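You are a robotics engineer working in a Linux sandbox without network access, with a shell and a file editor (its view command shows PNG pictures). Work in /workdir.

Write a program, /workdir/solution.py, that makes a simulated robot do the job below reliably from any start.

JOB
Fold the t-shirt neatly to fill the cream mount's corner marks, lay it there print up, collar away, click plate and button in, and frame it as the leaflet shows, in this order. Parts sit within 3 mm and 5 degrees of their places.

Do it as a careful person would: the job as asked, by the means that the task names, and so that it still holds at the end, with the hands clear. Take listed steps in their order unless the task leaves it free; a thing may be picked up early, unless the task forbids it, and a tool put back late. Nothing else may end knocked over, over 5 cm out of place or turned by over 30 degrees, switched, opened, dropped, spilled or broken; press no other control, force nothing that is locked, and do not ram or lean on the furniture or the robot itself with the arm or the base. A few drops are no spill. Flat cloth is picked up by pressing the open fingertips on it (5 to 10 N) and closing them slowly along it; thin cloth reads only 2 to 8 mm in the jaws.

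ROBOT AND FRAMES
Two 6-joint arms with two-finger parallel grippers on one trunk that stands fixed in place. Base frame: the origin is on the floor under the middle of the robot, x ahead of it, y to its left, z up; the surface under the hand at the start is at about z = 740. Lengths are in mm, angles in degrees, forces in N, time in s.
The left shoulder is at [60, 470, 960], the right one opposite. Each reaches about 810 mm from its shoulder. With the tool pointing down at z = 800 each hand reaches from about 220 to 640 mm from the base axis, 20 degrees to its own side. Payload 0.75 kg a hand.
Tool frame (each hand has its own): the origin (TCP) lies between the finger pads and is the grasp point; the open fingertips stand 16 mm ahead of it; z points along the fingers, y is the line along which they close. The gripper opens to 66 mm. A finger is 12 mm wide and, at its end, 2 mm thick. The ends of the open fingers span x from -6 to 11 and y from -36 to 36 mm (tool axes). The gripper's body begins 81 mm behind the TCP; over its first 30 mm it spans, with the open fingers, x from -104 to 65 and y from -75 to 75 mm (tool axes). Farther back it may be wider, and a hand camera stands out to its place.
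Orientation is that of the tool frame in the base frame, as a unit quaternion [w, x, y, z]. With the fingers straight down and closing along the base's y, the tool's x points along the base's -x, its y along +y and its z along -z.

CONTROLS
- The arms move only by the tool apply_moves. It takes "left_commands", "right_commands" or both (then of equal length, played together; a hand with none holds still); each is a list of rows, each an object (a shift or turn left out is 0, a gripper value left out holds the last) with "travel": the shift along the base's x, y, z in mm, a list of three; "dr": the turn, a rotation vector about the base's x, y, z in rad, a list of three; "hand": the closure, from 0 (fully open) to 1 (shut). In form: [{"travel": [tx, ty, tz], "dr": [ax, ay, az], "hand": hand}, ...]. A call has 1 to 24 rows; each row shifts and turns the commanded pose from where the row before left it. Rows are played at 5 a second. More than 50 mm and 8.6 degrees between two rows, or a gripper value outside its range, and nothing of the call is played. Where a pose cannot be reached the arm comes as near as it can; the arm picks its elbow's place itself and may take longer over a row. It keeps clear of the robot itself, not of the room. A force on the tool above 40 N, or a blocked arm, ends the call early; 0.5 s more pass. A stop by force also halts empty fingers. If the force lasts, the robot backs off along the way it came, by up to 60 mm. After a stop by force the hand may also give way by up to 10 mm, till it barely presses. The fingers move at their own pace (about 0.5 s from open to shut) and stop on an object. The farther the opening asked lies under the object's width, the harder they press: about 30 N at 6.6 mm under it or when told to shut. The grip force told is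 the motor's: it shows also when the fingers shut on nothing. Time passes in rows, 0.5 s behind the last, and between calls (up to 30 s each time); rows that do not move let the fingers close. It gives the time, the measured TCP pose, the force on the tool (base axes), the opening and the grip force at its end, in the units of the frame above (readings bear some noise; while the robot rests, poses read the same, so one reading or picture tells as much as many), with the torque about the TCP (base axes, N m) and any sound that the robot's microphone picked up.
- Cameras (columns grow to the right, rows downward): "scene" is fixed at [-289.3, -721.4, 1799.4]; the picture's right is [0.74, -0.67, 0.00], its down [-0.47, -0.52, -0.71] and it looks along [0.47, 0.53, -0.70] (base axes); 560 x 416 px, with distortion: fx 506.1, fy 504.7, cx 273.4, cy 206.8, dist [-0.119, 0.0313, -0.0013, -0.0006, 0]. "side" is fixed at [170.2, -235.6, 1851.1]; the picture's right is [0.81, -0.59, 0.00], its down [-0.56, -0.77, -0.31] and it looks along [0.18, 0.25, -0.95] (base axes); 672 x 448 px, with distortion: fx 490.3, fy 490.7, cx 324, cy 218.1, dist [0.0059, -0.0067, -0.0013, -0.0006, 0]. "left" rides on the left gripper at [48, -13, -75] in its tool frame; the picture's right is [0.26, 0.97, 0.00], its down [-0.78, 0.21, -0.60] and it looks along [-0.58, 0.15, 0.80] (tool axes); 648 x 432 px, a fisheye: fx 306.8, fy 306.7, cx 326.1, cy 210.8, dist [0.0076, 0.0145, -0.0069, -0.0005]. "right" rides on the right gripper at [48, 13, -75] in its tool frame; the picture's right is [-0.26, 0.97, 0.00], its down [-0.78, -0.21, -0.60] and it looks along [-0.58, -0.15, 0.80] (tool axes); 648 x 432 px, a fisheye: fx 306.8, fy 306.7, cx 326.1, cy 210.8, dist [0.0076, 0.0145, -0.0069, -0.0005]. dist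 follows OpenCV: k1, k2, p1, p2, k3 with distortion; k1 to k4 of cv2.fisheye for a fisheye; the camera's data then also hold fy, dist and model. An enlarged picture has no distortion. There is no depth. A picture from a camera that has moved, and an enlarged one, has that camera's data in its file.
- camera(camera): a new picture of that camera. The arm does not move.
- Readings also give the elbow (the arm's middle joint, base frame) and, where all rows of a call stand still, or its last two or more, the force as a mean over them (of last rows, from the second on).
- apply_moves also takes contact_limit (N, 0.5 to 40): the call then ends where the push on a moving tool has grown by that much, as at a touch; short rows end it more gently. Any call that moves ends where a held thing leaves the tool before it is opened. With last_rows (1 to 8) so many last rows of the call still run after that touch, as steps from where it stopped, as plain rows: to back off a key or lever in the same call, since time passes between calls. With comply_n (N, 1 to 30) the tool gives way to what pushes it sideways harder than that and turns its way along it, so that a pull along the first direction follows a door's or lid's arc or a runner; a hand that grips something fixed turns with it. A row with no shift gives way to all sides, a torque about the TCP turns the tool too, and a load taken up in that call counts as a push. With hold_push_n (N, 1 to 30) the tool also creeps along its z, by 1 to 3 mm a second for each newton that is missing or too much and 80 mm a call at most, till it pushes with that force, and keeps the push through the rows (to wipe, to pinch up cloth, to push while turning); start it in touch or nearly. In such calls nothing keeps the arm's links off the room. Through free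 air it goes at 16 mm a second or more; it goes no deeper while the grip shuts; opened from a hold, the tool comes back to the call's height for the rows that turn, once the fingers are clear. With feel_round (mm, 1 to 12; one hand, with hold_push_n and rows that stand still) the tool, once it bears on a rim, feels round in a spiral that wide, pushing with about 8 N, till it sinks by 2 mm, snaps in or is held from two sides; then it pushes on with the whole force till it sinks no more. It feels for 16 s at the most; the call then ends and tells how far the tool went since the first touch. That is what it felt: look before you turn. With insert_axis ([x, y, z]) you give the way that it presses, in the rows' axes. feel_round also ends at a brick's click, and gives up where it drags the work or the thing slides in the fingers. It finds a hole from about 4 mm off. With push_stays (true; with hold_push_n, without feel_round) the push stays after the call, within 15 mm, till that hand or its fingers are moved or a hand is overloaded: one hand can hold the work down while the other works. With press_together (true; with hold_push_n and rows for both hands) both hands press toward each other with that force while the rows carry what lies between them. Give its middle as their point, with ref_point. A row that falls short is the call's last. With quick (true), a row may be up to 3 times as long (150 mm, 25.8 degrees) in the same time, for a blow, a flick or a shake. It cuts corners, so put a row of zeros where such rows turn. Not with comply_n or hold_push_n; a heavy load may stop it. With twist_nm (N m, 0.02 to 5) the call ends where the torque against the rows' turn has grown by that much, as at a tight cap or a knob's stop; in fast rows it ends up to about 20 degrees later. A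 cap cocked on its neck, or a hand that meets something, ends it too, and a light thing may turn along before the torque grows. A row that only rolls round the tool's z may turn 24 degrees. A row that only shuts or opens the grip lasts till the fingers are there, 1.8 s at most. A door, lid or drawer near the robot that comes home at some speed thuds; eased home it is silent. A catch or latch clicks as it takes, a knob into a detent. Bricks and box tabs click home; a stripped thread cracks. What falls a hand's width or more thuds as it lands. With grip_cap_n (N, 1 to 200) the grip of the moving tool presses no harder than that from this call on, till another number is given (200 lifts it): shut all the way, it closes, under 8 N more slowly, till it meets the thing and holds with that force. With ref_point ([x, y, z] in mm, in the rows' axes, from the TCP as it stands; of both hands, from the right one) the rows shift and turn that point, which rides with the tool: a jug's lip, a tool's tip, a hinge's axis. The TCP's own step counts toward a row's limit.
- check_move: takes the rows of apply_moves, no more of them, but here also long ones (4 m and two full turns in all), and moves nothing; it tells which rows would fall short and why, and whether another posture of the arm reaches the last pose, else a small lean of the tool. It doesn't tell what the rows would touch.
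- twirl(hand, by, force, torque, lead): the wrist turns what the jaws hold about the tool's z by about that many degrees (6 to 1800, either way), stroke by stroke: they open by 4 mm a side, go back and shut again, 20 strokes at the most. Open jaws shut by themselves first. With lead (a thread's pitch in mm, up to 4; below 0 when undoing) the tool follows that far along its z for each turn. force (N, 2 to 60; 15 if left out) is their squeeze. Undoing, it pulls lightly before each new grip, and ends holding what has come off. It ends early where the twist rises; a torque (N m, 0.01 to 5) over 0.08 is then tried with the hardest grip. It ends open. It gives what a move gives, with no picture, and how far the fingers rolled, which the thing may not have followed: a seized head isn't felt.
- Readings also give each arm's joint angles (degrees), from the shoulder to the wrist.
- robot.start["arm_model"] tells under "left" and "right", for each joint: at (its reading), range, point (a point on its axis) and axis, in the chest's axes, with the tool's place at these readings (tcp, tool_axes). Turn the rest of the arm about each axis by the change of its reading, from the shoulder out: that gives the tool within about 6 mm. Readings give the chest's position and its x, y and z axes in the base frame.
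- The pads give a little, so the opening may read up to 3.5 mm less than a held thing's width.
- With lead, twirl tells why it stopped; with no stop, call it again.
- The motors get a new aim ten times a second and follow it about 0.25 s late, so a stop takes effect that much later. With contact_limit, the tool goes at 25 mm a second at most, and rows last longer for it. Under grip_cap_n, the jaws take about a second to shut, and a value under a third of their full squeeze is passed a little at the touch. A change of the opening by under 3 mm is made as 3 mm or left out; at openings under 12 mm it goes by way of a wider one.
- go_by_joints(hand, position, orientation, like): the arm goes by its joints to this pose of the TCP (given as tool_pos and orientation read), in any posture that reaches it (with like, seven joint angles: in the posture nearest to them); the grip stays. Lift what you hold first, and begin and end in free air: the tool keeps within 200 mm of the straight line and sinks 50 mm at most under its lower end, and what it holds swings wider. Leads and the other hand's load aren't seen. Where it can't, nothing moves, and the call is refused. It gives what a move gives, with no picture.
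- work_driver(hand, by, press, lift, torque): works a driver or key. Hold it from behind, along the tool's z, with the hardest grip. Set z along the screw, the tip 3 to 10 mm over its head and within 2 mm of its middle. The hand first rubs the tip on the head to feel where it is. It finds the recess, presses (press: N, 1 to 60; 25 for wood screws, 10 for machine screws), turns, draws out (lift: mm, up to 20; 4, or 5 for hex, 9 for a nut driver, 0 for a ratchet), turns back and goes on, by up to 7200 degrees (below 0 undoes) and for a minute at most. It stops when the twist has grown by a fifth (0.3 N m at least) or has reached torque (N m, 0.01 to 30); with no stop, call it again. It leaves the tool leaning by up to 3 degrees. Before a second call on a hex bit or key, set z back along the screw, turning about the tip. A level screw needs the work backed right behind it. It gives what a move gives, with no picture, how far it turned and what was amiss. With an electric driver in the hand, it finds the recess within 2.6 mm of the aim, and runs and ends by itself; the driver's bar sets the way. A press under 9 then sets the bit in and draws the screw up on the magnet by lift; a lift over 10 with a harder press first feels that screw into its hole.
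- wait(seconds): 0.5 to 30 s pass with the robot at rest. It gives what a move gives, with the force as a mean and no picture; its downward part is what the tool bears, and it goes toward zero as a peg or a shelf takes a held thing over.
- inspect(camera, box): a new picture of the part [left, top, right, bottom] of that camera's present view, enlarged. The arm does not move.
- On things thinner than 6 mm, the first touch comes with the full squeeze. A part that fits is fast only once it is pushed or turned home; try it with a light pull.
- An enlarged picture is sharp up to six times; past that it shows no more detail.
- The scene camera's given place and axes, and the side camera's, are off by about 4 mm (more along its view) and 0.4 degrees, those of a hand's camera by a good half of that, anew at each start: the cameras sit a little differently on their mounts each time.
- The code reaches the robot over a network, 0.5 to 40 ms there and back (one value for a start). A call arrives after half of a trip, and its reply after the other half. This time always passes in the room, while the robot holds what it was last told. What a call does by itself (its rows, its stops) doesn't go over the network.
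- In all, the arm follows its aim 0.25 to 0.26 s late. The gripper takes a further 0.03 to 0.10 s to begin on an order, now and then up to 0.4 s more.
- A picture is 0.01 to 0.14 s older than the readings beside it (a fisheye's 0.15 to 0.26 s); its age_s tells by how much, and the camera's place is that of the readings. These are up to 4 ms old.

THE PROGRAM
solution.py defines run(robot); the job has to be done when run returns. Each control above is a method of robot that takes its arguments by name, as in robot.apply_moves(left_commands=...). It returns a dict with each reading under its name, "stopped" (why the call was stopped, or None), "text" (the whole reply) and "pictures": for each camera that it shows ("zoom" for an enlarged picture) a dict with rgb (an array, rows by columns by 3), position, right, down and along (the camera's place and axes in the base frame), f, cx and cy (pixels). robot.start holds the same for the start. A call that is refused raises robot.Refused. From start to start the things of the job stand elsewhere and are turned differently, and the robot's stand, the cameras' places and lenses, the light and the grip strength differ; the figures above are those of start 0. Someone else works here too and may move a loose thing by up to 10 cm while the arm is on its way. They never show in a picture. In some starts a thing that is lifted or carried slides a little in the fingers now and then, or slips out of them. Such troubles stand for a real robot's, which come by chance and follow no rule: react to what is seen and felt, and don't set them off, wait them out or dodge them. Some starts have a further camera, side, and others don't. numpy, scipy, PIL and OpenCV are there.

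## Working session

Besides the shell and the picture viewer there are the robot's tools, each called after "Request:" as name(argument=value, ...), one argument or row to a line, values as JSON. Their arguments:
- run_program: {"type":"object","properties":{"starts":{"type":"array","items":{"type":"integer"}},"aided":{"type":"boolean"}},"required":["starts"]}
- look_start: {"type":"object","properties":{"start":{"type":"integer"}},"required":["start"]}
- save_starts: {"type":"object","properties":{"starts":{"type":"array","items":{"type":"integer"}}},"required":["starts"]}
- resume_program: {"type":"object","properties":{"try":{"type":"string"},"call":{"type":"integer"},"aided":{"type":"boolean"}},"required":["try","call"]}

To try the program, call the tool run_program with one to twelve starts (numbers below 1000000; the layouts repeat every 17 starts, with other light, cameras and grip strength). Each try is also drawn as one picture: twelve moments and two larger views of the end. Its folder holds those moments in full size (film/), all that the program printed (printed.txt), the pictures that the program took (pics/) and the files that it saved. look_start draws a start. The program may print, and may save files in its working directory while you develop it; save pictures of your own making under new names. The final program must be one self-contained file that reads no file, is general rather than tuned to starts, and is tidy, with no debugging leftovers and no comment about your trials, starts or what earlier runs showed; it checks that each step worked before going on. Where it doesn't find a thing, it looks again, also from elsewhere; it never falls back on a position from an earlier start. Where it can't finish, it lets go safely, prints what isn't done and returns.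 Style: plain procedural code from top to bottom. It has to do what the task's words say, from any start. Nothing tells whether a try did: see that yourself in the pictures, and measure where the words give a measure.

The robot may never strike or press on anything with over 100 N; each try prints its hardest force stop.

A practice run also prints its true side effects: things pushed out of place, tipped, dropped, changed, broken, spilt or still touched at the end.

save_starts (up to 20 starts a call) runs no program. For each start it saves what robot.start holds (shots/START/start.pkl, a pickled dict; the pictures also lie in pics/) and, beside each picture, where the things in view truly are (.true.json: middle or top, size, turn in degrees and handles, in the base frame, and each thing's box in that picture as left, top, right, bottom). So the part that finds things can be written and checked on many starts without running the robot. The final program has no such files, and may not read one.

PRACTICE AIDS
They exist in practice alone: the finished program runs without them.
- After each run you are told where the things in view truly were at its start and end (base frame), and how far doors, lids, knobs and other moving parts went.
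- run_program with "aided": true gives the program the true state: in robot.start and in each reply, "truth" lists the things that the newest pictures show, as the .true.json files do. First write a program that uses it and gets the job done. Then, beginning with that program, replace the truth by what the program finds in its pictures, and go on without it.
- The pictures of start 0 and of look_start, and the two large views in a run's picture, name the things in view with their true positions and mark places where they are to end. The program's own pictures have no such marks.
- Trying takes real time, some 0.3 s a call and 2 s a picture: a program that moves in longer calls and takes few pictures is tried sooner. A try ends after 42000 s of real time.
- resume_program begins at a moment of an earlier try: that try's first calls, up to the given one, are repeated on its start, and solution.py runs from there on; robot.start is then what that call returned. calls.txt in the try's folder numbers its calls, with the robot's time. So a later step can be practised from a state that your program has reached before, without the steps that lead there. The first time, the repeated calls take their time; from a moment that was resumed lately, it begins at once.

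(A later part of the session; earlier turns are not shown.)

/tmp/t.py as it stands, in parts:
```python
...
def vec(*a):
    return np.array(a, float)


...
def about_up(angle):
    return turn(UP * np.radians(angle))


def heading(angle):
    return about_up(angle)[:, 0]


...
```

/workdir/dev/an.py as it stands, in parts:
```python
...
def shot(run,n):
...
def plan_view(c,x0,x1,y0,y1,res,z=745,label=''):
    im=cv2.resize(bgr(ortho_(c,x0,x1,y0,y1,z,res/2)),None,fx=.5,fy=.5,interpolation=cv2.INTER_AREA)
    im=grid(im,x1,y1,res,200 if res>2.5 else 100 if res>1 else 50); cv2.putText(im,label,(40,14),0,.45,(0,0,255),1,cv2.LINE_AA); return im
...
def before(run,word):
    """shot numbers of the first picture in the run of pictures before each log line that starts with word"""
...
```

```bash
cd /workdir; cat dev/p_6shirt.py; cat dev/p_8run.py
```

```text
# ---------------------------------------------------------------- seeing the shirt

def cloth(m):
    """Mask of the shirt on a chart; in sunlight parts of its yellow are bleached."""
    off = m.points - S.mount
    beside_mount = (abs(off[..., :2]) > MOUNT + 20).any(-1) & (off[..., 0] < 180)
    bleached = (m.rgb[..., 0] >= 250) & (m.rgb[..., 1] >= 235) & (beside_mount | (m.rgb[..., 1] >= 245) & (m.rgb[..., 2] < 190))
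    mask = opened(closed(yellow(m.rgb) | bleached, 3), 7 / m.step)
    patches = cv2.connectedComponents(mask.astype(np.uint8))[1]
    return mask & (np.bincount(patches.ravel(), opened(yellow(m.rgb), 3).ravel()) * m.step ** 2 > 700)[patches]


def pictures_of(centre, half):
    """Pictures of a place, each taken when it is asked for. If there is one fixed camera only, a hand's comes after it."""
    for name in fixed_cameras():
        yield view(name, centre, half)
    if len(fixed_cameras()) == 1:
        hand = 'left' if centre[1] > S.mount[1] + 120 else 'right'
        outward = bearing(hand, centre)
        yield look_over(hand, centre - 200 * heading(outward), outward)


def find_shirt(centre, half=240, step=1.0):
    """The shirt's outline and area. Where an arm hides it from the overhead camera, another camera fills in."""
    for _ in range(2):
        mask, hidden = False, True
        for c in pictures_of(centre, np.max(half)):
            m = chart(c, centre, half, step)
            mask = mask | hidden & cloth(m)
            hidden = opened(~mask & ~green(m.rgb) & (m.rgb.max(-1) < 125), 25 / step)
            if not (hidden & (cv2.dilate(mask.astype(np.uint8), disc(12 / step)) > 0)).any() and mask.any():
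                break
        lines = [line for line in outlines(m, closed(mask, 5 / step)) if area(line) > 8000]
        if lines:
            return SimpleNamespace(line=lines[0])
        stand_back(*HANDS)
        half = np.max(half) + 150
    raise Stuck('the shirt was not found')


def along(polygon, step=3.0):
    """Points along a closed, level polygon."""
    polygon = np.c_[polygon, np.zeros(len(polygon))]
    return np.vstack([np.linspace(a, b, int(norm(b - a) / step) + 1, endpoint=False) for a, b in zip(polygon, np.roll(polygon, -1, 0))])


def fit_shape(line, model, guesses):
    """Origin and axes at which a model's points fit an outline best, and how far they lie off it."""
    tree, fits = cKDTree(line), []
    for origin, R in guesses:
        for _ in range(30):
            misses, index = tree.query(origin + model @ R.T)
            weights = 1 / (1 + (misses / 8) ** 2)
            a, b = np.average(model, 0, weights), np.average(line[index], 0, weights)
            H = (line[index] - b).T @ ((model - a) * weights[:, None])
            R = about_up(angle_of((H[0, 0] + H[1, 1], H[1, 0] - H[0, 1])))
            origin = b - R @ a
        fits.append(SimpleNamespace(origin=origin, R=R, misses=misses))
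    return min(fits, key=lambda fit: np.minimum(fit.misses, 25).mean())


def centred(line, model, yaws):
    return [(line.mean(0) - about_up(yaw) @ model.mean(0), about_up(yaw)) for yaw in yaws]


def farthest(line, near, direction, within=30):
    """The outline's tip in a direction, among its points near a place."""
    distance = np.linalg.norm((line - near)[:, :2], axis=1)
    points = line[distance < max(within, distance.min() + 5)]
    reach = points @ unit(direction)
    return points[reach > reach.max() - 1.5].mean(0)


HEAP = along(vec([0, 2], [-24, -36], [-22, -59], [55, -148], [96, -156], [127, -151], [171, -107], [180, -60], [171, 1],
                 [134, -1], [62, -13], [36, -24]))
FOLD = 69.0
FLAT = along(mirrored(vec([0, 126], [198, 130], [200, 156], [260, 156], [290, 140], [345, 42], [332, 18])))


def find_heap():
    """The heap's pose, the hem corner that sticks out of it and its sleeve tip."""
    S.watched = find_shirt(on_mount(-20, 300, TABLE + 5), (200, 320), 2.0).line.mean(0)
    stand_back(*HANDS)
    line = find_shirt(S.watched, 170).line
    heap = fit_shape(line, HEAP, centred(line, HEAP, range(0, 360, 20)))
    heap.line, heap.yaw = line, angle_of(heap.R[:, 0])
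    heap.corner = level(farthest(line, heap.origin, heap.R @ heading(130)))
    heap.sleeve = level(farthest(line, on_shirt(heap, 180, 0), heap.R @ heading(50), 45))
    say('heap', heap.origin, round(heap.yaw, 1), (heap.corner - heap.origin) @ heap.R, (heap.sleeve - heap.origin) @ heap.R, np.percentile(heap.misses, [50, 90]))
    return heap


def has_moved(heap):
    """Whether cloth shows well outside the outline that the heap had."""
    m = chart(view(fixed_cameras()[0], heap.line.mean(0), 220), heap.line.mean(0), 220, 2.0)
    before = heap.line[:, :2].astype(np.float32)
    line = np.vstack([heap.line] + [each for each in outlines(m, cloth(m)) if area(each) > 3000])
    outside = [cv2.pointPolygonTest(before, (float(x), float(y)), True) < -10 for x, y, _ in line[::3]]
    say('moved', sum(outside))
    return sum(outside) > 8


def on_shirt(shirt, s, d, z=TABLE):
    return level(shirt.origin + shirt.R @ vec(s, d, 0), z)


def side_edge(shirt, s, side):
    """How far from the middle line the shirt's edge lies on one side, this far from the hem."""
    local = (shirt.line - shirt.origin) @ shirt.R
    off = abs(local[:, 0] - s)
    return (side * local[off < off.min() + 6, 1]).max()


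def fold_zone():
    return vec(S.edge + 170, S.lane, TABLE + 5)


def fit_laid(shirt, model, guesses):
    """Fits a model to the outline of the laid-out shirt, and runs its middle line through the collar.

    The line keeps a little to the left, since the right side, folded last, makes the thicker edge.
    """
    vars(shirt).update(vars(fit_shape(shirt.line, model, guesses)))
    collar = np.mean([farthest(shirt.line, on_shirt(shirt, 345, 40 * side), shirt.R[:, 0], 28) for side in (1, -1)], 0)
    shirt.R = about_up(angle_of(collar + 4 * shirt.R[:, 1] - shirt.origin))


def find_laid():
    """The shirt as it lies spread out, face down."""
    shirt = find_shirt(fold_zone())
    fit_laid(shirt, FLAT, centred(shirt.line, FLAT, (-20, 0, 20)))
    say('flat', shirt.origin, round(angle_of(shirt.R[:, 0]), 1), round(area(shirt.line)), np.percentile(shirt.misses, [50, 90, 100]), edges(shirt))
    return shirt


def follow(shirt, folded):
    """Measures the shirt anew after the sides of these hands have been folded in."""
    right, left = (FOLD if h in folded else np.inf for h in HANDS[::-1])
    shirt.line = find_shirt(fold_zone()).line
    fit_laid(shirt, np.clip(FLAT, (-np.inf, -right, 0), (np.inf, left, 0)), [(shirt.origin, shirt.R)])
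    say('edges', shirt.origin, round(angle_of(shirt.R[:, 0]), 1), edges(shirt))


def widest(shirt, side, first, last):
    """Where on a stretch of one side the edge stands out farthest: how far from the hem and from the middle line."""
    local = (shirt.line - shirt.origin) @ shirt.R
    s, d = local[(local[:, 0] > first) & (local[:, 0] < last), :2].T * vec([1], [side])
    return s[d > d.max() - 4].mean(), d.max()


def hem_corner(shirt, side):
    """How far from the hem and from the middle line the hem's corner on one side lies."""
    s, d, _ = (farthest(shirt.line, on_shirt(shirt, 0, side * 126), shirt.R @ vec(-1, side, 0), 45) - shirt.origin) @ shirt.R
    return s, side * d


def find_packet(centre, toward):
    shirt = find_shirt(centre, 170)
    packet = box_round(shirt.line, toward)
    packet.line = shirt.line
    say('packet', packet.middle - centre, 'yaw %.1f size %.0f %.0f fill %.2f' % (packet.yaw, packet.length, packet.width, area(shirt.line) / packet.length / packet.width))
    return packet


def shows_print():
    """Whether the white and blue of the print show between the mount's corner marks."""
    charts = (chart(view(name, S.mount, 130), on_mount(0, 0, BOARD + 25), MARKS - 10) for name in fixed_cameras())
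    return any((hues(m.rgb)[1] < 0.03).sum() > 120 for m in charts)


# ---------------------------------------------------------------- the job

def let_go():
    """Sets down whatever the hands still hold and takes them out of the way."""
    for h in HANDS:
        if S.opening[h] == 0 and gap(h) > 0.8:
            go(h, way(level(aim_of(h), TABLE + 10), speed=100), contact_limit=8)
        go(h, way(opening=max(gap(h) + 12, 30), rows=3))
    stand_back(*HANDS)


def run(given):
    begin(given)
    to_do = ['fold the shirt', 'lay it on the mount', 'click the plate in', 'click the button in', 'set the frame']
    try:
        calibrate()
        packet = fold_shirt()
        to_do.pop(0)
        lay_on_mount(packet)
        to_do.pop(0)
        for name in ('plate', 'button'):
            click_in(name)
            to_do.pop(0)
        square_up(16)
        set_frame()
        print('Done.')
    except (Stuck, robot.Refused) as trouble:
        print('Not done: %s (%s).' % (', '.join(to_do), trouble))
        let_go()
```

```bash
cd /workdir; cat dev/p_7fold.py
```

```text
# ---------------------------------------------------------------- handling cloth

TRAIL, BEND = 100.0, 70.0


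def level_grip(hand, point, yaw):
    """An attitude near this yaw that reaches a point with both fingertips level."""
    outward = bearing(hand, point)
    for share in np.linspace(0, 1, 7):
        turned = yaw + share * (nearest(outward, yaw) - yaw)
        for lean in range(0, 46 if share == 1 else 21, 2):
            R = attitude(turned, lean * heading(nearest(turned, outward)))
            if spare_reach(hand, point, R) > 12:
                return R
    return R


def holds_cloth(*hands, least=0.8):
    return all(least < gap(h) < 20 for h in hands)


def touching(point, R, opening):
    """Where the fingertips' middle is when their lowest corner rests on a point."""
    rise = max(3 * R[2, 0], -8.7 * R[2, 0]) + opening / 2 * abs(R[2, 1])
    return point + rise * UP - level(R[:, 0], 0) * (3 - 12 * np.clip(R[2, 0], -0.33, 0.33))


def pinch(spots, opening, thickness=3, push=7, drift=0):
    """Pinches up cloth. spots gives by hand a point on the surface under it, an attitude and the way into the cloth.

    With a drift that way, the outer finger does most of the closing.
    """
    for attempt in range(3):
        def tips(width, rise, **options):
            return {h: way(touching(point + (4 * attempt + drift * (width == 0)) * inward, R, width) + rise * UP, R, width, **options)
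                    for h, (point, R, inward) in spots.items()}

        move([tips(opening, 30 if attempt else 90), tips(opening, thickness + 12)])
        settle(*spots, within=2.5, degrees=1.5, rounds=2)
        move([tips(opening, thickness / 2, rows=2), tips(opening, thickness / 2, push=push - 1, rows=2),
              tips(0, thickness / 3, push=push, rows=4), tips(0, thickness / 3, push=push - 1, rows=2)])
        say('pinch', [(h, aim_of(h), tip_of(h) - aim_of(h), round(force(h)[2]), gap(h)) for h in spots])
        move([{h: way(tip_of(h) + 16 * UP + (10 - drift / 2) * inward, rows=2) for h, (_, _, inward) in spots.items()}])
        spots = {h: spot for h, spot in spots.items() if not holds_cloth(h, least=min(thickness / 4, 1.8))}
        if not spots:
            return True
        push += 2
    return False


def release(*hands, opening=30, away=None):
    """Opens the fingers and draws them out of the cloth."""
    away = away or {h: 0 * UP for h in hands}
    move([{h: way() for h in hands}, {h: way(opening=opening) for h in hands},
          {h: way(aim_of(h) + away[h] - 30 * S.aim[h][1][:, 2], speed=100) for h in hands}])


def swing(ends, heights, n, speed):
    """Carries what the hands hold over to their end poses in pointed arcs, which do not drag the cloth. False if it slips."""
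    legs = [{h: way(S.aim[h][0] + s * (tip - S.aim[h][0]) + (1 - abs(2 * s - 1)) * heights[h] * UP,
                    turn(s * rotvec(R @ S.aim[h][1].T)) @ S.aim[h][1], speed=speed) for h, (tip, R) in ends.items()}
            for s in (1 - np.cos(np.linspace(0, np.pi, n + 1)[1:])) / 2]
    return move(legs) and holds_cloth(*ends)


def draw_heap(heap):
    """Drags the heap by its sleeve tip, off what lies under it and till the left hand can reach its hem corner."""
    shift = next((shift for shift in np.arange(60, 400, 10)[:, None] * heading(100)
                  if norm((heap.corner + shift - shoulder('left'))[:2]) < 640), 150 * heading(130))
    point = heap.sleeve + heap.R @ vec(-10, -14, 0)
    end = level(point + shift + 40 * unit(shift), TABLE + 14)
    frame_beyond(end[1] + 25)
    hand = min(HANDS, key=lambda h: max(norm((each - shoulder(h))[:2]) for each in (point, end)))
    if pinch({hand: (point, level_grip(hand, point, nearest(heap.yaw + 45, bearing(hand, point))), heading(heap.yaw - 130))}, 26):
        go(hand, way(end, speed=150))
    release(hand)
    stand_back(hand)


def scooping(point, inward):
    """An attitude of the right hand with its outer finger well below the inner one, so that it gets under an edge."""
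    leant = [within_reach('right', point, attitude(angle_of(inward) - 90, side * inward)) for side in range(30, -1, -5)]
    R = next((each for each in leant if spare_reach('right', point, each) > 8 and each[2, 2] < -0.64), leant[-1])
    return next((each for each in (R @ about_up(spin) for spin in range(40)) if each[2, 1] > 0.45), R @ about_up(40))


def take_corner(heap):
    """Takes the hem corner that sticks out of the heap in the left hand. False if the heap has been moved or the pinch fails."""
    corner = heap.corner + heap.R @ vec(10, -9, 0)
    R = level_grip('left', corner, heap.yaw - 65)
    go('left', way(corner + 90 * UP, R, 36))
    return (not has_moved(heap) and pinch({'left': (corner, R, heading(heap.yaw - 50))}, 36)
            and go('left', way(corner + 25 * UP + 15 * heading(heap.yaw + 117), attitude(heap.yaw - 60, 38 * heading(heap.yaw - 62))))
            and holds_cloth('left'))


def scoop_corner(heap):
    """Takes the hem corner on top of the heap in the right hand.

    A thick grip holds the sleeve under it too, a thin one hardly anything; both are given up.
    """
    inward, depth = heading(heap.yaw + 73), 0
    for _ in range(4):
        start, end = (on_shirt(heap, 70.5, -140, 766 - 4.5 * depth) + (inset + 3 * depth) * inward for inset in (8, 14))
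        R = scooping(end, inward)
        go('right', way(start + 70 * UP - 20 * inward, R, 38 + 3 * depth), way(start + 35 * UP))
        settle('right', within=2, degrees=2, rounds=2)
        go('right', way(start, speed=80), way(end), way(opening=0, rows=3), way(rows=2))
        say('scoop', depth, tip_of('right') - aim_of('right'), gap('right'))
        if 1.5 < gap('right') < 3.25 and go('right', way(end + 50 * UP)) and holds_cloth('right'):
            return
        depth += -0.8 if gap('right') > 3.25 else 1 - gap('right') / 3
        go('right', way(opening=30, rows=2), way(aim_of('right') - 21 * inward + 10 * UP, speed=80))


def over_lane(hand, x, y, z, lean, speed=240):
    """A waypoint ahead of the table's edge and to the hand's own side of the line that the shirt is laid along."""
    return way(vec(S.edge + x, S.lane + SIDE[hand] * y, z), attitude(0, (lean, -SIDE[hand] * lean)), speed=speed)


def lay_out(span):
    """Lifts the shirt by its hem corners and lays it toward the robot, so that it lies face down, collar away. False if it slips."""
    y = span / 2
    stations = ((147, 90, 950, 20), (177, y, 1130, 20), (292, y, 1100, 20), (302, y, 1070, 20),
                (217, y, 950, 12), (127, y, 840, 4), (27, y, 765, 0), (12, y, 752, 0, 60))
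    return move([{h: over_lane(h, *station) for h in HANDS} for station in stations]) and holds_cloth(*HANDS)


def lay_out_alone(hand):
    """Lays the shirt out by one hem corner: trails it till the other corner hangs just over its place, then lays the hem over sideways."""
    arc = [(45, 240 * np.sin(angle) - 105, 752 + 228 * np.cos(angle), 20 * np.cos(angle), 150) for angle in np.radians(range(0, 91, 15))]
    go(hand, *[over_lane(hand, *station) for station in [(200, 20, 1150, 20), (280, -20, 1110, 20), (200, -60, 1020, 20), *arc]])


def pinch_hem(shirt, hand):
    """Pinches up a corner of the hem, which lies along the table's near edge, and leans out of the other hand's way."""
    side = SIDE[hand]
    corner = farthest(shirt.line, vec(S.edge + 25, S.lane + 115 * side, TABLE), vec(-1, side, 0), 85)
    point = vec(max(corner[0] + 14, S.mount[0] - 219, 255), corner[1] - 11 * side, TABLE)
    pinch({hand: (point, level_grip(hand, point, 0), unit(vec(1, -side, 0)))}, 24)
    go(hand, way(R=attitude(0, (5, -22 * side))))


def take_hem():
    """Takes the heap by its hem corners; by the left one at least."""
    for _ in range(4):
        heap = clear_way()
        if take_corner(heap):
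            return scoop_corner(heap)
        release('left')
        stand_back('left')
    raise Stuck('the hem could not be taken')


def lay_down(span):
    """Lays out the shirt that the hands hold, and lets it go. False if only one hand held it to the end."""
    by_both = holds_cloth(*HANDS) and lay_out(span)
    if by_both:
        release(*HANDS, opening=24)
    else:
        holder, other = sorted(HANDS, key=holds_cloth, reverse=True)
        say('ALONE', holder, gap('left'), gap('right'))
        release(other)
        stand_back(other)
        if holds_cloth(holder):
            lay_out_alone(holder)
        release(holder, opening=24)
    stand_back(*HANDS)
    return by_both


def spread_shirt():
    """Gives the shirt as it lies flat, face down and collar away, with nothing else in its way.

    Till it does, it is taken by its hem again; if it lies tangled, by one corner, so that it hangs free.
    """
    take_hem()
    say('caught', caught())
    S.watched = fold_zone()
    for attempt in range(9):
        by_both, shirt = lay_down(214 if attempt else 244), find_laid()
        rumpled = np.percentile(shirt.misses, 90)
        if by_both and rumpled < min(13 + 3 * attempt, 28):
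            return shirt
        for h in [HANDS[attempt // 2 % 2]] if by_both and rumpled > 45 else HANDS:
            pinch_hem(shirt, h)
    raise Stuck('the shirt could not be spread out')


def draw_crease(hand, shirt, side):
    """A curled sleeve has slack: carries it farther in by as much as the hand's camera shows the crease too far out."""
    s = (aim_of(hand) - shirt.origin) @ shirt.R[:, 0]
    c = picture(hand)
    m = chart(c, on_shirt(shirt, s - 25, side * 75, TABLE + 6), (25, 30), 1.0, shirt.R)
    excess = 105 - 60 * green(m.rgb).mean() - FOLD
    say('crease', hand, round(excess, 1), keep('crease', c) and '')
    if excess > 2:
        go(hand, way(aim_of(hand) - side * min(2 * excess, 28) * shirt.R[:, 1], speed=60), way())


def fold_in(shirt, side, grips, crease):
    """Folds one side of the shirt in. grips tells by hand how far from the hem and from the middle it is taken."""
    yaw, inward = angle_of(shirt.R[:, 0]), -side * shirt.R[:, 1]
    spots, ends, heights = {}, {}, {}
    for h, (s, d) in grips.items():
        point = on_shirt(shirt, s, side * d)
        R = level_grip(h, point, yaw - side * 15 * (s > 100))
        spots[h], heights[h] = (point, R, inward), 0.85 * (d - crease)
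        ends[h] = (on_shirt(shirt, s + 4 * (s > 100), side * (2 * crease - d), TABLE + 18), R)
    pinch(spots, 24)
    holders = [h for h in grips if holds_cloth(h)]
    if holders and swing({h: ends[h] for h in holders}, heights, 6, 140):
        for h in holders:
            if grips[h][0] > 200:
                draw_crease(h, shirt, side)
    release(*grips, opening=22, away={h: 6 * inward for h in grips})
    stand_back(*grips)


def fold_sides(shirt):
    """Folds each side in, the nearer hand at the sleeve and the other near the hem, as near as the robot's body lets it."""
    for near, far, folded in (('left', 'right', ['left']), ('right', 'left', HANDS)):
        side = SIDE[near]
        sleeve = min(widest(shirt, side, 212, 270)[0], 235)
        s, d = hem_corner(shirt, side)
        hem = max(s + 14, 286 - on_shirt(shirt, 0, side * d)[0])
        fold_in(shirt, side, {h: (s, side_edge(shirt, s, side) - 11) for h, s in ((near, sleeve), (far, hem))}, FOLD + 7.5)
        follow(shirt, folded)


def mend_sides(shirt):
    """Folds in what still sticks out at the sides."""
    for h in 2 * HANDS:
        s, d = widest(shirt, SIDE[h], 8, 310)
        if d > FOLD + 18:
            say('MEND', h, round(s), round(d))
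            fold_in(shirt, SIDE[h], {h: (max(s, 18), d - 9)}, np.interp(d, (115, 140), (FOLD - 8, FOLD + 5)))
            follow(shirt, HANDS)


def fold_in_half(shirt):
    """Folds the collar end over onto the hem, a shoulder in each hand. If one slips, the other lays it back."""
    lengths = (shirt.line - shirt.origin) @ shirt.R[:, 0]
    hem, collar = np.percentile(lengths, 3), lengths.max()
    s = collar - 36
    askew = np.diff([side_edge(shirt, each, 1) - side_edge(shirt, each, -1) for each in (s, hem + 25)])[0] / 2
    spots, ends = {}, {}
    for h in HANDS:
        d = SIDE[h] * (side_edge(shirt, s, SIDE[h]) - 9)
        point = on_shirt(shirt, s, d)
        outward = bearing(h, point)
        spots[h] = (point, within_reach(h, point - 15 * UP, attitude(outward, 22 * heading(outward))), -shirt.R @ unit(vec(1, SIDE[h], 0)))
        ends[h] = (on_shirt(shirt, hem + 28, d + askew, TABLE + 22), attitude(-SIDE[h] * 100, (0, -SIDE[h] * 29)))
    say('half', round(hem), round(collar), round(askew))
    if pinch(spots, 26, 8) and not swing(ends, dict.fromkeys(HANDS, 125), 10, 180):
        say('SLIPPED')
        height = 0.4 * norm((aim_of('left') - spots['left'][0])[:2]) - (aim_of('left')[2] - TABLE) / 2
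        swing({h: (point + 14 * UP + 8 * shirt.R[:, 0], R) for h, (point, R, _) in spots.items()}, dict.fromkeys(HANDS, max(height, 0)), 10, 180)
    release(*HANDS, opening=26, away={h: shirt.R @ vec(-6, 4 * SIDE[h], 0) for h in HANDS})
    stand_back(*HANDS)


def tuck_in(shirt, packet):
    """Pushes a sleeve that has slipped out at a side of the packet back between its layers. Gives the packet as it then lies."""
    for _ in range(3):
        if packet.width < 2 * MARKS[1] + 18:
            break
        shirt.line = packet.line
        (s, d), hand = max(((widest(shirt, SIDE[h], 10, 170), h) for h in HANDS), key=lambda each: each[0][1])
        R = leaning(angle_of(-SIDE[hand] * shirt.R[:, 1]), 25)
        start, end = (touching(on_shirt(shirt, s, SIDE[hand] * each, TABLE + 2.5), R, 36) for each in (d + 14, FOLD - 4))
        say('TUCK', hand, round(s), round(d))
        go(hand, way(start + 70 * UP, R, 36), way(start + 14 * UP))
        settle(hand, within=2.5)
        go(hand, way(start, speed=60), way(end + 2 * UP, speed=40), way(), way(start + 10 * UP, speed=80))
        stand_back(hand)
        packet = find_packet(on_shirt(shirt, 85, 0, TABLE + 9), 0)
    return packet


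def fold_shirt():
    shirt = spread_shirt()
    fold_sides(shirt)
    for _ in range(3):
        mend_sides(shirt)
        fold_in_half(shirt)
        packet = find_packet(on_shirt(shirt, 85, 0, TABLE + 9), 0)
        if packet.length < 2 * MARKS[0] + 30:
            return tuck_in(shirt, packet)
        follow(shirt, HANDS)
    raise Stuck('the shirt could not be folded in half')


def tow_route(axle, goal):
    """Places and headings of a hand that leads the packet, which trails it like a cart, round two bends till it faces the robot."""
    far = goal[0] + BEND
    first = min(axle[1] - goal[1] - BEND, far - axle[0])
    return [(vec(far - radius, y, TABLE + 45) + radius * heading(angle + 90) + TRAIL * heading(angle), angle)
            for radius, y, start in ((first, axle[1] - first, 0), (BEND, goal[1] + BEND, -90)) for angle in np.linspace(start, start - 90, 13)]


def tow_to_mount(packet):
    """Draws the packet by its fold onto the mount, with half a turn. Where it slips, it is taken again."""
    lead = packet.length / 2 - 8
    route = tow_route(packet.middle + vec(lead - TRAIL, 0, 0), on_mount(TRAIL + 8 - lead, -4))
    for _ in range(4):
        ahead = heading(packet.yaw)
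        point = level(packet.middle + (packet.length / 2 - 1) * ahead)
        point[2] = ground_under(point)[0]
        there = (pinch({'right': (point, level_grip('right', point, packet.yaw + 90), -ahead)}, 36, 12, drift=12)
                 and go('right', *[way(place, attitude(angle + 88), speed=140) for place, angle in route],
                        way(on_mount(-lead, 0, BOARD + 15), attitude(-90), speed=60)) and holds_cloth('right'))
        at = tip_of('right')
        release('right', opening=18, away={'right': vec(-4, 0, 0)})
        stand_back('right')
        if there or norm((at - on_mount(-lead, 0))[:2]) < 25:
            return
        say('SLIPPED')
        route = route[np.argmin([norm(place - at) for place, _ in route]):]
        packet = find_packet(level(at - lead * heading(route[0][1]), TABLE + 9), route[0][1])
    raise Stuck('the shirt did not get to the mount')


def nudge(packet, gain):
    """Slides the packet to the middle of the marks and turns it square, under the spread fingertips.

    Its layers give, so the hand goes farther by a gain.
    """
    start = level(packet.middle, BOARD + 11)
    end, R, push = start + gain * level(S.mount - start, 0), level_grip('right', start, 0), 2 + 3 * gain
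    go('right', way(start + 70 * UP, R, 66), way(start + 25 * UP))
    settle('right', within=2)
    go('right', way(start, speed=60), way(push=push, rows=2),
       way(end, about_up(-gain * packet.yaw) @ R, push=push, speed=50, rows=5), way(push=push, rows=2))
    say('nudged', tip_of('right') - aim_of('right'))
    go('right', way(end + 50 * UP, speed=100))
    stand_back('right')


def square_up(within):
    """Sees to it that the packet lies in the corner marks, within so many mm and half as many degrees if it can."""
    gain, before = 1.1, np.inf
    for attempt in range(6):
        packet = find_packet(on_mount(0, 0, BOARD + 9), 0)
        say('laid', laid())
        off = max(norm((packet.middle - S.mount)[:2]), 2 * abs(packet.yaw))
        if off < max(within, 3 * attempt + 1):
            return
        gain, before = gain + 0.6 * (off > 0.7 * before), off
        nudge(packet, gain)
    raise Stuck('the shirt does not lie in the corner marks')


def lay_on_mount(packet):
    S.watched = S.mount
    tow_to_mount(packet)
    S.shirt_laid = True
    square_up(6)
    if not shows_print():
        raise Stuck('the shirt does not lie print up')


def clear_way():
    """Moves frame, plate and button from where the shirt is to be folded. Gives the heap, ready to be taken.

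    A part that does not show may lie under the heap, which is then drawn aside.
    """
    S.edge, S.lane = max(S.mount[0] - 225, 270), np.clip(0, S.mount[1] + 240, S.mount[1] + 420)
    for _ in range(4):
        frame_beyond(S.lane + 175)
        parked, heap = all([park_part(name) for name in HOLES]), find_heap()
        if parked and norm((heap.corner - shoulder('left'))[:2]) < 665:
            return heap
        if heap.sleeve[1] < S.mount[1] + 520:
            draw_heap(heap)
    raise Stuck('the shirt is out of reach' if parked else 'plate or button was not found')
```

```bash
cd /workdir; cat dev/base.py
```

```text
"""Folds the t-shirt onto the mount, clicks plate and button in and sets the frame round it."""
import re
from types import SimpleNamespace

import cv2
import numpy as np
from scipy.optimize import least_squares
from scipy.spatial import cKDTree
from scipy.spatial.transform import Rotation

HANDS = ('left', 'right')
SIDE = {'left': 1, 'right': -1}
UP = np.array([0.0, 0.0, 1.0])
TABLE = 740.0
BOARD = TABLE + 9
TIP = 16.0
UPPER_ARM, FOREARM, WRIST, ELBOW_SET = 305.9, 300.0, 199.8, 11.3
STIFFNESS = 1000 * np.array([230, 230, 200, 80, 80, 80])

robot = None
S = SimpleNamespace()


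class Stuck(Exception):
    """A step of the job could not be done."""


# ---------------------------------------------------------------- geometry

def vec(*a):
    return np.array(a, float)


def norm(v):
    return float(np.linalg.norm(v))


def unit(v):
    return np.asarray(v, float) / max(norm(v), 1e-9)


def turn(rotation_vector):
    return Rotation.from_rotvec(rotation_vector).as_matrix()


def rotvec(R):
    return Rotation.from_matrix(R).as_rotvec()


def about_up(angle):
    return turn(UP * np.radians(angle))


def heading(angle):
    return about_up(angle)[:, 0]


def angle_of(v):
    return float(np.degrees(np.arctan2(v[1], v[0])))


def nearest(angle, to, period=180):
    return to + (angle - to + period / 2) % period - period / 2


def level(p, z=TABLE):
    return vec(p[0], p[1], z)


def mirrored(half):
    return np.vstack([half, (half * (1, -1))[::-1]])


def attitude(yaw=0.0, lean=(0.0, 0.0)):
    """Fingers down, turned by yaw from closing along y, tips leaning toward lean (degrees, in x and y)."""
    return turn(np.radians([lean[1], -lean[0], 0.0])) @ about_up(yaw) @ np.diag([-1.0, 1.0, -1.0])


# ---------------------------------------------------------------- the arms

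def shoulder(hand):
    return vec(60, 470 * SIDE[hand], 960)


def bearing(hand, p):
    return angle_of(np.asarray(p, float) - shoulder(hand))


def posture(hand, p, R):
    """Elbow and wrist for a tool pose, and the arm's margin to being stretched out or straight in the wrist."""
    wrist = p - WRIST * R[:, 2]
    w = wrist - shoulder(hand)
    d, outward = norm(w), unit(level(w, 0))
    spread = np.arccos(np.clip((UPPER_ARM ** 2 + d * d - FOREARM ** 2) / (2 * UPPER_ARM * d), -1, 1))
    tilt = np.arctan2(norm(w[:2]), w[2]) - spread
    elbow = shoulder(hand) + UPPER_ARM * (np.sin(tilt) * outward + np.cos(tilt) * UP)
    forearm_lean, tool_lean = (np.degrees(np.arctan2(v @ outward, -v[2])) for v in (wrist - elbow, R[:, 2]))
    return elbow, wrist, min(UPPER_ARM + FOREARM - 4 - d, 4 * (67 + ELBOW_SET - np.degrees(tilt)), forearm_lean - tool_lean)


def arm_effects(hand, p, R, point):
    """Shift of a point on the tool and turn of the tool, for a radian of each joint and a mm of the arm's foot."""
    elbow, wrist, _ = posture(hand, p, R)
    across, forearm = heading(bearing(hand, wrist) + 90), unit(wrist - elbow)
    axes = [(shoulder(hand), UP), (shoulder(hand), across), (elbow, across), (wrist, forearm),
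            (wrist, unit(np.cross(forearm, R[:, 2]))), (wrist, R[:, 2])]
    return np.c_[np.transpose([np.r_[np.cross(axis, point - origin), axis] for origin, axis in axes]), np.eye(6, 3)]


def offset_pose(hand, p, R, sign):
    """From a pose as read to the true one (sign 1) or back (sign -1)."""
    x = sign * arm_effects(hand, p, R, p) @ S.arm_error[hand]
    return p + x[:3], turn(x[3:]) @ R


def read_pose(hand):
    w, x, y, z = S.now[hand + '_orientation']
    return vec(*S.now[hand + '_tool_pos']), Rotation.from_quat([x, y, z, w]).as_matrix()


def pose(hand):
    """True place of the fingertips' middle, and attitude."""
    p, R = offset_pose(hand, *read_pose(hand), 1)
    return p + TIP * R[:, 2], R


def tip_of(hand):
    return pose(hand)[0]


def aim_of(hand):
    return S.aim[hand][0]


def gap(hand):
    return S.now[hand + '_finger_gap']


def note(reply):
    S.now.update({k: v for k, v in reply.items() if k != 'pictures'})
    S.clicks += bool(re.search(r'heard.*(snap|click)', reply['text']))
    return reply


def command_for(hand, p, R, push):
    """The pose to command so that the arm comes to read p, R while its fingertips push down with a force.

    It leads by the joints' sag, by their friction and by how far they yield to that force.
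    """
    J = arm_effects(hand, p, R, p)[:, :6]
    before, Q = S.reading[hand]
    weights = np.repeat([1, 200], 3)
    turned = np.linalg.lstsq(J * weights[:, None], np.r_[p - before, rotvec(R @ Q.T)] * weights, rcond=0.02)[0]
    S.sense[hand], S.reading[hand] = np.clip(S.sense[hand] + np.degrees(turned) / 0.12, -1, 1), (p, R)
    elbow, wrist, _ = posture(hand, p, R)
    reach, forearm = norm((wrist - shoulder(hand))[:2]), norm((wrist - elbow)[:2])
    sag, play = vec(0, -0.0024 * reach, -0.002 * forearm, 0, 0, 0), vec(0.28, 0.0013 * reach, 0.0019 * forearm, 0.06, 0.12, 0.28)
    yielded = -push * arm_effects(hand, p, R, p + TIP * R[:, 2])[2, :6] / STIFFNESS
    lead = J @ (np.radians(sag + play * S.sense[hand]) + yielded)
    return p + lead[:3], turn(lead[3:]) @ R


def take_stand(hand, keep_aim=False):
    """Reckons the next rows from where the hand has got to."""
    if not keep_aim:
        S.aim[hand], S.push[hand] = pose(hand), 0.0
    S.reading[hand] = read_pose(hand)
    S.sent[hand] = command_for(hand, *read_pose(hand), S.push[hand])


def begin(given):
    global robot
    robot = given
    S.now, S.reading, S.sent, S.aim, S.opening, S.push = {}, {}, {}, {}, {}, {}
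    S.sense = {h: np.zeros(6) for h in HANDS}
    S.arm_error = {h: np.zeros(9) for h in HANDS}
    S.lens_error = {name: np.zeros(6) for name in robot.start['pictures']}
    S.cameras = {name: {**c, 'rgb': None, 'size': c['rgb'].shape[1::-1]} for name, c in robot.start['pictures'].items()}
    S.tint = {name: tint_of(c) for name, c in robot.start['pictures'].items()}
    S.clicks, S.shirt_laid, S.seen = 0, False, {}
    note(robot.start)
    for h in HANDS:
        take_stand(h)
        S.opening[h] = min(gap(h), 66.0)


def spare_reach(hand, tip, R):
    return posture(hand, tip - TIP * R[:, 2], R)[2]


def within_reach(hand, tip, R):
    """The attitude, leant outward or inward as little as the arm needs to get to this point."""
    axis, leant = heading(bearing(hand, tip) - 90), []
    for angle in sorted(range(-35, 55), key=abs):
        leant.append(turn(np.radians(angle) * axis) @ R)
        if spare_reach(hand, tip, leant[-1]) > 8:
            return leant[-1]
    return max(leant, key=lambda each: spare_reach(hand, tip, each))


def way(tip=None, R=None, opening=None, push=0.0, speed=240.0, rows=1):
    """A waypoint of the fingertips; place, attitude and opening stay as they are if left out."""
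    return SimpleNamespace(state=(tip, R, opening, push), speed=speed, rows=rows)


def wrist_turn(hand, start, end):
    """The turn about the vertical between two poses, the way round that the wrist's range allows."""
    first, last = (nearest(angle_of(-R[:, 0]), bearing(hand, tip), 360) for tip, R, *_ in (start, end))
    return last - first


def round_foot(hand, tip):
    """The point, pushed out of the circle that the arm's own foot takes up."""
    outward = level(tip - shoulder(hand), 0)
    return tip + max(190 - norm(outward), 0) * unit(outward)


def plan(legs):
    """Poses, openings and pushes, row by row, for legs that each give a waypoint by hand. The hands keep in step."""
    hands = [h for h in HANDS if any(h in leg for leg in legs)]
    at = {h: (*S.aim[h], S.opening[h], S.push[h]) for h in hands}
    steps = []
    for leg in legs:
        to = {**at, **{h: tuple(old if new is None else new for old, new in zip(at[h], w.state)) for h, w in leg.items()}}
        spin = {h: wrist_turn(h, at[h], to[h]) for h in hands}
        lean = {h: rotvec(about_up(-spin[h]) @ to[h][1] @ at[h][1].T) for h in hands}
        n = int(np.ceil(max(max(w.rows, norm(to[h][0] - at[h][0]) * 5 / w.speed - 1e-6, np.hypot(spin[h], np.degrees(norm(lean[h]))) / 8)
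                            for h, w in leg.items())))
        for s in np.arange(1, n + 1) / n:
            step = {}
            for h in hands:
                tip, opening, push = (at[h][i] + s * (to[h][i] - at[h][i]) for i in (0, 2, 3))
                tip = round_foot(h, tip)
                step[h] = (tip, within_reach(h, tip, about_up(s * spin[h]) @ turn(s * lean[h]) @ at[h][1]), opening, push)
            steps.append(step)
        at = to
    return steps


def rows_for(step):
    """Command rows by hand that lead to one planned step, each within a row's limits."""
    moves = {}
    for h, (tip, R, opening, push) in step.items():
        p, Q = command_for(h, *offset_pose(h, tip - TIP * R[:, 2], R, -1), push)
        moves[h] = (p - S.sent[h][0], rotvec(Q @ S.sent[h][1].T), 1 - float(np.clip(opening, 0, 66)) / 66)
        S.sent[h], S.aim[h], S.opening[h], S.push[h] = (p, Q), (tip, R), opening, push
    n = 1 + int(max(max(norm(shift) / 49.9, np.degrees(norm(spin)) / 8.55) for shift, spin, _ in moves.values()))
    return n * [{h: {'travel': (shift / n).tolist(), 'dr': (spin / n).tolist(), 'hand': closure}
                 for h, (shift, spin, closure) in moves.items()}]


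def move(legs, **options):
    """Plays the legs, going on past any step that falls short. False if the robot was stopped."""
    steps = plan(legs)
    hands = list(steps[0])
    while steps:
        rows = [(index, row) for index, step in enumerate(steps) for row in rows_for(step)]
        for played in (rows[first:first + 24] for first in range(0, len(rows), 24)):
            reply = note(robot.apply_moves(**{h + '_commands': [row[h] for _, row in played] for h in hands}, **options))
            short = re.search(r'out of reach.*?row (\d+)', reply['text'])
            if short or reply['stopped']:
                break
        for h in hands:
            take_stand(h, keep_aim=not reply['stopped'])
        if reply['stopped']:
            return False
        steps = steps[played[int(short[1]) - 1 if short else -1][0] + 1:]
    return True


def go(hand, *ways, **options):
    return move([{hand: w} for w in ways], **options)


def go_both(*pairs, **options):
    return move([dict(zip(HANDS, pair)) for pair in pairs], **options)


def settle(*hands, within=1.5, degrees=1.0, rounds=3):
    """Goes on toward their aims till the hands rest there."""
    for _ in range(rounds):
        off = [h for h in hands if norm((aim_of(h) - tip_of(h)) * (1, 1, 0.6)) > within
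               or np.degrees(norm(rotvec(S.aim[h][1] @ pose(h)[1].T))) > degrees]
        if not off or not move([{h: way() for h in off}]):
            break


def home_in(hand, tip, R, within=0.6):
    """Comes down to a pose, each time by the same way, so that the joints' friction errs alike and can be allowed for."""
    aside = 5 * heading(bearing(hand, tip) + 135)
    for _ in range(3):
        go(hand, way(tip + aside + 8 * UP, R), way(), way(tip + 8 * UP), way(tip, speed=20))
        if norm((tip_of(hand) - tip)[:2]) < within:
            break
    S.aim[hand] = level(tip_of(hand), tip[2]), pose(hand)[1]
```

```bash
cd /workdir; ls runs | tail -5; tools/g 075 'heap ' | cut -c1-200; tools/g 075 'caught' | cut -c1-200; cat dev/an.py | head -80
```

```text
075_start531
075_start532
075_start533
075_start534
075_start535
== 061_start377
== 061_start377
import sys, pickle, glob, os, json, numpy as np, cv2
sys.path[:0]=['/workdir/dev','/workdir/tools']
np.set_printoptions(precision=1, suppress=True, linewidth=200)
from mont import mont
for f in ['/workdir/dev/base.py']+sorted(glob.glob('/workdir/dev/p_*.py')): exec(compile(open(f).read(),f,'exec'))
def shot(run,n):
    d=pickle.load(open(f'/workdir/runs/{run}/shots/{n}.pkl','rb'))
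    c=d['cam']; c['rgb']=np.ascontiguousarray(cv2.imdecode(c['rgb'],1)[:,:,::-1]); c['_now']=d['now']; c['_name']=d['name']; c['_zoom']=d['zoom']; c['_truth']=d['truth']
    if 'S' in d:
        vars(S).update(d['S']); S.now=d['now']
        if 'tint' not in d['S']: S.tint=tints(run)
        if run.startswith('030'): recal(run)
        c=corrected(d['name'],c)
    return c
def ortho_(c,x0,x1,y0,y1,z,res=1.0):
    X,Y=np.meshgrid(np.arange(x1,x0,-res),np.arange(y1,y0,-res),indexing='ij')
    uv=project(c,np.stack([X,Y,X*0+z],-1)).astype(np.float32)
    return cv2.remap(c['rgb'],uv[...,0],uv[...,1],cv2.INTER_LINEAR)
def bgr(a): return np.ascontiguousarray(a[:,:,::-1])
def truth_of(s):
    th={}
    for f in glob.glob(f'/workdir/shots/{s%17}/pics/*.true.json'):
        for t in json.load(open(f))['things']: th[t['name'].split()[-1]]=t
    return th
def say(*a): print(*a)
def edges(shirt): return [[round(side_edge(shirt, s, side)) for s in (15, 100, 180, 255, 310)] for side in (1, -1)]
def grid(im,x1,y1,res,step=50,col=(255,0,0)):
    im=im.copy()
    for x in range(int(x1//step)*step,int(x1-im.shape[0]*res),-step):
        r=int((x1-x)/res); cv2.line(im,(0,r),(8,r),col,1); cv2.putText(im,str(x),(9,r+4),0,.35,col,1)
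    for y in range(int(y1//step)*step,int(y1-im.shape[1]*res),-step):
        c=int((y1-y)/res); cv2.line(im,(c,im.shape[0]-8),(c,im.shape[0]),col,1); cv2.putText(im,str(y),(c-10,im.shape[0]-11),0,.35,col,1)
    return im
def named(run,pat):
    return [int(os.path.basename(f).split('_')[1]) for f in sorted(glob.glob(f'/workdir/runs/{run}/v_*{pat}*.png'))]
def runs_of(n): return [os.path.basename(d) for d in sorted(glob.glob('/workdir/runs/%03d_*'%n),key=lambda d:int(d.split('start')[1]))]

def recal(run):
    s,S.mount=pickle.load(open(f'/workdir/runs/{run}/sight.pkl','rb')); S.arm_error={h:np.zeros(9) for h in HANDS}; S.lens_error={}; S.sent={}; S.aim={}; S.push={}; S.reading={}; S.sense={h:np.zeros(6) for h in HANDS}
    solve_errors([(n,int(p is not None),np.c_[E,np.eye(len(x),3)*(p is not None)] if n in HANDS else E,x-(0 if len(x)==6 else vec(0,0,1.2)),C) for n,p,E,x,C in s])
def named_shot(run,pat): return shot(run,named(run,pat)[0])
def named(run,pat):
    return [int(os.path.basename(f).split('_')[1].split('.')[0]) for f in sorted(glob.glob(f'/workdir/runs/{run}/v_*_{pat}.png'))]
def plan_view(c,x0,x1,y0,y1,res,z=745,label=''):
    im=cv2.resize(bgr(ortho_(c,x0,x1,y0,y1,z,res/2)),None,fx=.5,fy=.5,interpolation=cv2.INTER_AREA)
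    im=grid(im,x1,y1,res,200 if res>2.5 else 100 if res>1 else 50); cv2.putText(im,label,(40,14),0,.45,(0,0,255),1,cv2.LINE_AA); return im
def angles(hand, p, R):
    e, w, spare = posture(hand, p, R); az = bearing(hand, w); o = heading(az)
    up = np.degrees(np.arctan2((e - shoulder(hand)) @ o, (e - shoulder(hand))[2])); fore = np.arctan2((w - e) @ o, (w - e)[2])
    roll, pitch, spin = Rotation.from_matrix((about_up(az) @ turn([0, fore, 0])).T @ R).as_euler('ZYZ', degrees=True)
    return vec(az, up - ELBOW_SET, np.degrees(fore) - up + ELBOW_SET, roll, pitch, spin)
COL=[(200,0,0),(0,0,220),(0,150,0),(200,0,200),(0,160,200),(200,160,0),(0,0,0),(120,120,120),(90,0,120),(0,90,255),(120,60,0),(0,200,120)]
def scatter(x,y,c,xr=None,yr=None,title='',w=260,h=220):
    xr=xr or (min(x),max(x)+1e-9); yr=yr or (min(y),max(y)+1e-9); im=np.full((h,w,3),255,np.uint8)
    X=lambda v:int(5+(v-xr[0])/(xr[1]-xr[0])*(w-10)); Y=lambda v:int(h-5-(v-yr[0])/(yr[1]-yr[0])*(h-10))
    for v in np.arange(np.ceil(yr[0]),yr[1]+.01,max(1,round((yr[1]-yr[0])/6))): cv2.line(im,(0,Y(v)),(w,Y(v)),(220,220,220)); cv2.putText(im,'%g'%v,(0,Y(v)),0,.3,(0,0,0))
    cv2.line(im,(X(0),0),(X(0),h),(220,220,220))
    for a,b,k in zip(x,y,c): cv2.circle(im,(X(a),Y(b)),1,COL[int(k)%12],-1)
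    cv2.putText(im,'%s x %.0f..%.0f'%(title,*xr),(25,12),0,.4,(0,0,0)); cv2.rectangle(im,(0,0),(w-1,h-1),(0,0,0)); return im

_T={}
def start_cam(run,name):
    f=f'/workdir/runs/{run}/pics/000_{name}.png'; c=json.load(open(f[:-4]+'.json')); c={k:(np.array(v) if isinstance(v,list) else v) for k,v in c.items()}; c['rgb']=bgr(cv2.imread(f)); return c
def tints(run):
    if run not in _T: _T[run]={n:tint_of(start_cam(run,n)) for n in ('side','scene','left','right')}
    return _T[run]
MT={0:(410,-247),1:(510,-248),2:(510,-348),3:(460,-198),4:(510,-448),5:(460,-298),6:(460,-298),7:(460,-298),8:(460,-498),9:(510,-248),10:(510,-248),11:(510,-248),12:(460,-198),13:(460,-298),14:(560,-398),15:(460,-298),16:(510,-248)}
def named(run,pat):
    return sorted(int(os.path.basename(f).split('_')[1].split('.')[0]) for p in (pat,pat+'2') for f in glob.glob(f'/workdir/runs/{run}/v_*_{p}.png'))
def before(run,word):
    """shot numbers of the first picture in the run of pictures before each log line that starts with word"""
    out=[]; first=None; prev=False
    for l in open(f'/workdir/runs/{run}/log.txt'):
        if l.startswith('#'):
            pic=' inspect ' in l
            if pic and (not prev or "'side'" in l): first=int(l[1:].split()[0])
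            prev=pic
        elif l.startswith(word): out.append(first)
    return out
```

```bash
cd /workdir; cat tools/g; for r in 070 071 072 073 074 075; do for d in runs/${r}_*; do [ -f $d/log.txt ] && grep -H -E '^(heap|caught)' $d/log.txt | cut -c1-170; done; done | sed 's/runs.//; s/.log.txt//' | head -120
```

```text
#!/bin/bash
# tools/g RUN regex [start]: matching log lines
for d in /workdir/runs/$(printf %03d $1)_start${3:-*}; do echo "== $(basename $d)"; grep -E "$2" $d/log.txt | sed -E "s/apply_moves//; s/_commands//g; s/'//g; s/array//g; s/ +/ /g; s/real [^ ]*//; s/\(the readings are from after the stop\)//; s/; the commanded pose is now the measured one//g; s/ STOP .*/ STOP/; s/([0-9]\.[0-9])[0-9]+/\1/g" | cut -c1-${W:-170}; tail -n 4 $d/printed.txt; done
072_start500:heap [398.2 -52.9 745. ] 50.8 [-2.4 -2.8 -5. ] [167.6  -0.3  -5. ] [1.3 3.6]
072_start500:caught None
072_start501:heap [ 390.9 -277.1  745. ] 76.1 [-14.4  -3.3  -5. ] [161.6  -0.9  -5. ] [3.5 8.6]
072_start501:heap [340. -50. 745.] 73.1 [-18.4  -3.6  -5. ] [173.7   6.6  -5. ] [ 4.1 11. ]
072_start501:caught None
072_start502:heap [471.8 -37.7 745. ] 75.2 [ 0.6  1.2 -5. ] [174.1   2.8  -5. ] [2.5 5. ]
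072_start502:caught None
072_start503:heap [413.4  23.7 745. ] 63.1 [-1.2 -1.3 -5. ] [170.    2.1  -5. ] [1.4 3.3]
072_start503:caught None
072_start504:heap [417.6  34.8 745. ] 61.1 [-8.4 -5.6 -5. ] [178.6  -8.1  -5. ] [3.  7.9]
072_start504:caught None
072_start505:heap [362.1  76.  745. ] 62.2 [-2.2 -5.  -5. ] [169.   -0.4  -5. ] [1.5 3.6]
072_start505:caught None
072_start506:heap [364.5 -22.7 745. ] 63.0 [-2.2 -3.  -5. ] [168.    0.4  -5. ] [1.  3.4]
072_start506:caught None
072_start507:heap [ 459.7 -170.   745. ] 59.6 [ 0.3  5.1 -5. ] [174.4  15.9  -5. ] [ 4.2 11.7]
072_start507:heap [442.3 -45.4 745. ] 74.4 [-0.8 10.6 -5. ] [203.8   7.1  -5. ] [ 3.5 10.9]
072_start507:caught None
072_start508:heap [403.8 -83.6 745. ] 68.3 [-1.   0.7 -5. ] [170.7   1.1  -5. ] [1.  3.9]
072_start508:caught None
072_start509:heap [409.9  28.5 745. ] 61.9 [-2.6 -5.4 -5. ] [167.9  -0.9  -5. ] [1.4 3.4]
072_start509:caught None
072_start510:heap [347.3  -1.8 745. ] 52.6 [ 4.4  8.2 -5. ] [179.1   3.1  -5. ] [3.1 9.4]
072_start510:caught None
072_start511:heap [411.6  28.2 745. ] 62.1 [-2.4 -5.4 -5. ] [169.4  -0.5  -5. ] [1.5 3.6]
072_start511:caught None
075_start515:heap [ 390.6 -105.7  745. ] 77.3 [-2.6 -1.8 -5. ] [172.8   0.1  -5. ] [1.1 3.5]
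075_start515:heap [356.7   5.4 745. ] 70.2 [-6.1 -1.6 -5. ] [175.5   5.9  -5. ] [1.9 5. ]
075_start515:caught None
075_start517:heap [400.4 -52.9 745. ] 51.6 [-1.4 -0.4 -5. ] [167.6   0.4  -5. ] [1.2 3.6]
075_start517:caught None
075_start524:heap [ 455.8 -159.3  745. ] 61.3 [-3.8 -3.4 -5. ] [168.4   1.   -5. ] [1.2 3.2]
075_start524:heap [433.4 -25.3 745. ] 68.1 [-14.5  -5.9  -5. ] [191.6   1.6  -5. ] [2.4 9.3]
075_start524:caught None
075_start527:heap [343.9  10.2 745. ] 49.4 [-1.4 -0.5 -5. ] [169.7   1.9  -5. ] [1.1 3.3]
075_start527:caught None
075_start528:heap [414.4  26.7 745. ] 63.2 [-1.6 -2.1 -5. ] [168.9   0.7  -5. ] [0.9 3.2]
075_start528:caught None
075_start529:heap [427.8   5.5 745. ] 48.9 [-4.9 -4.2 -5. ] [167.7   1.   -5. ] [1.4 3.8]
075_start529:caught None
075_start530:heap [359.   75.6 745. ] 62.7 [-0.9 -2.2 -5. ] [167.9   1.5  -5. ] [0.9 3.5]
075_start530:caught None
075_start531:heap [ 409.2 -174.9  745. ] 62.2 [-1.2 -5.3 -5. ] [170.6  -1.   -5. ] [1.9 3.8]
075_start531:heap [388.5 -51.1 745. ] 67.2 [-12.6 -12.6  -5. ] [195.1   5.7  -5. ] [ 3.4 10.6]
075_start531:caught None
075_start532:heap [ 389.5 -107.5  745. ] 77.2 [-2.4 -1.5 -5. ] [175.4   1.4  -5. ] [1.6 5.5]
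075_start532:heap [359.2  -0.7 745. ] 72.1 [-6.8 -1.7 -5. ] [174.9   5.3  -5. ] [1.7 4.6]
075_start532:caught None
075_start533:heap [388.8 -86.4 745. ] 70.7 [-1.1 -1.3 -5. ] [169.8   0.7  -5. ] [1.  3.3]
075_start533:caught None
075_start534:heap [397.9 -53.7 745. ] 50.9 [-2.8 -3.  -5. ] [167.3  -0.1  -5. ] [1.4 3.8]
075_start534:caught None
075_start535:heap [ 387.4 -286.2  745. ] 75.1 [-1.9  1.6 -5. ] [176.   2.  -5.] [2.1 5. ]
075_start535:heap [339.6 -58.6 745. ] 73.6 [-19.8  -9.3  -5. ] [183.9   3.4  -5. ] [ 2.9 10.3]
075_start535:caught None
```

```bash
cd /workdir; cat > /tmp/a.py <<'EOF'
exec(open('/workdir/dev/an.py').read())
import re
ims=[]
for run in ['072_start501','075_start535','075_start524','075_start531','072_start507','075_start534']:
    ns=before(run,'heap')
    line=[l for l in open(f'/workdir/runs/{run}/log.txt') if l.startswith('heap')][-1]
    v=[float(x) for x in re.findall(r'-?\d+\.?\d*',line)]
    o=vec(*v[:3]); yaw=v[3]; cor=o+about_up(yaw)@vec(v[4],v[5],0)
    c=shot(run,ns[-1])
    x0,x1,y0,y1=cor[0]-60,cor[0]+90,cor[1]-60,cor[1]+90
    im=plan_view(c,x0,x1,y0,y1,0.4,745,run[4:])
    P=lambda p:(int((y1-p[1])/0.4),int((x1-p[0])/0.4))
    cv2.circle(im,P(cor),3,(0,0,255),-1)
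    g=cor+about_up(yaw)@vec(10,-9,0)
    for s in (-18,18):
        cv2.circle(im,P(g+s*heading(yaw-65+90)),4,(255,0,0),1)
    ims.append(im)
cv2.imwrite('/tmp/m.png',np.vstack([np.hstack(ims[:3]),np.hstack(ims[3:])]))
EOF
python3 /tmp/a.py
```

```text
(no output)
```

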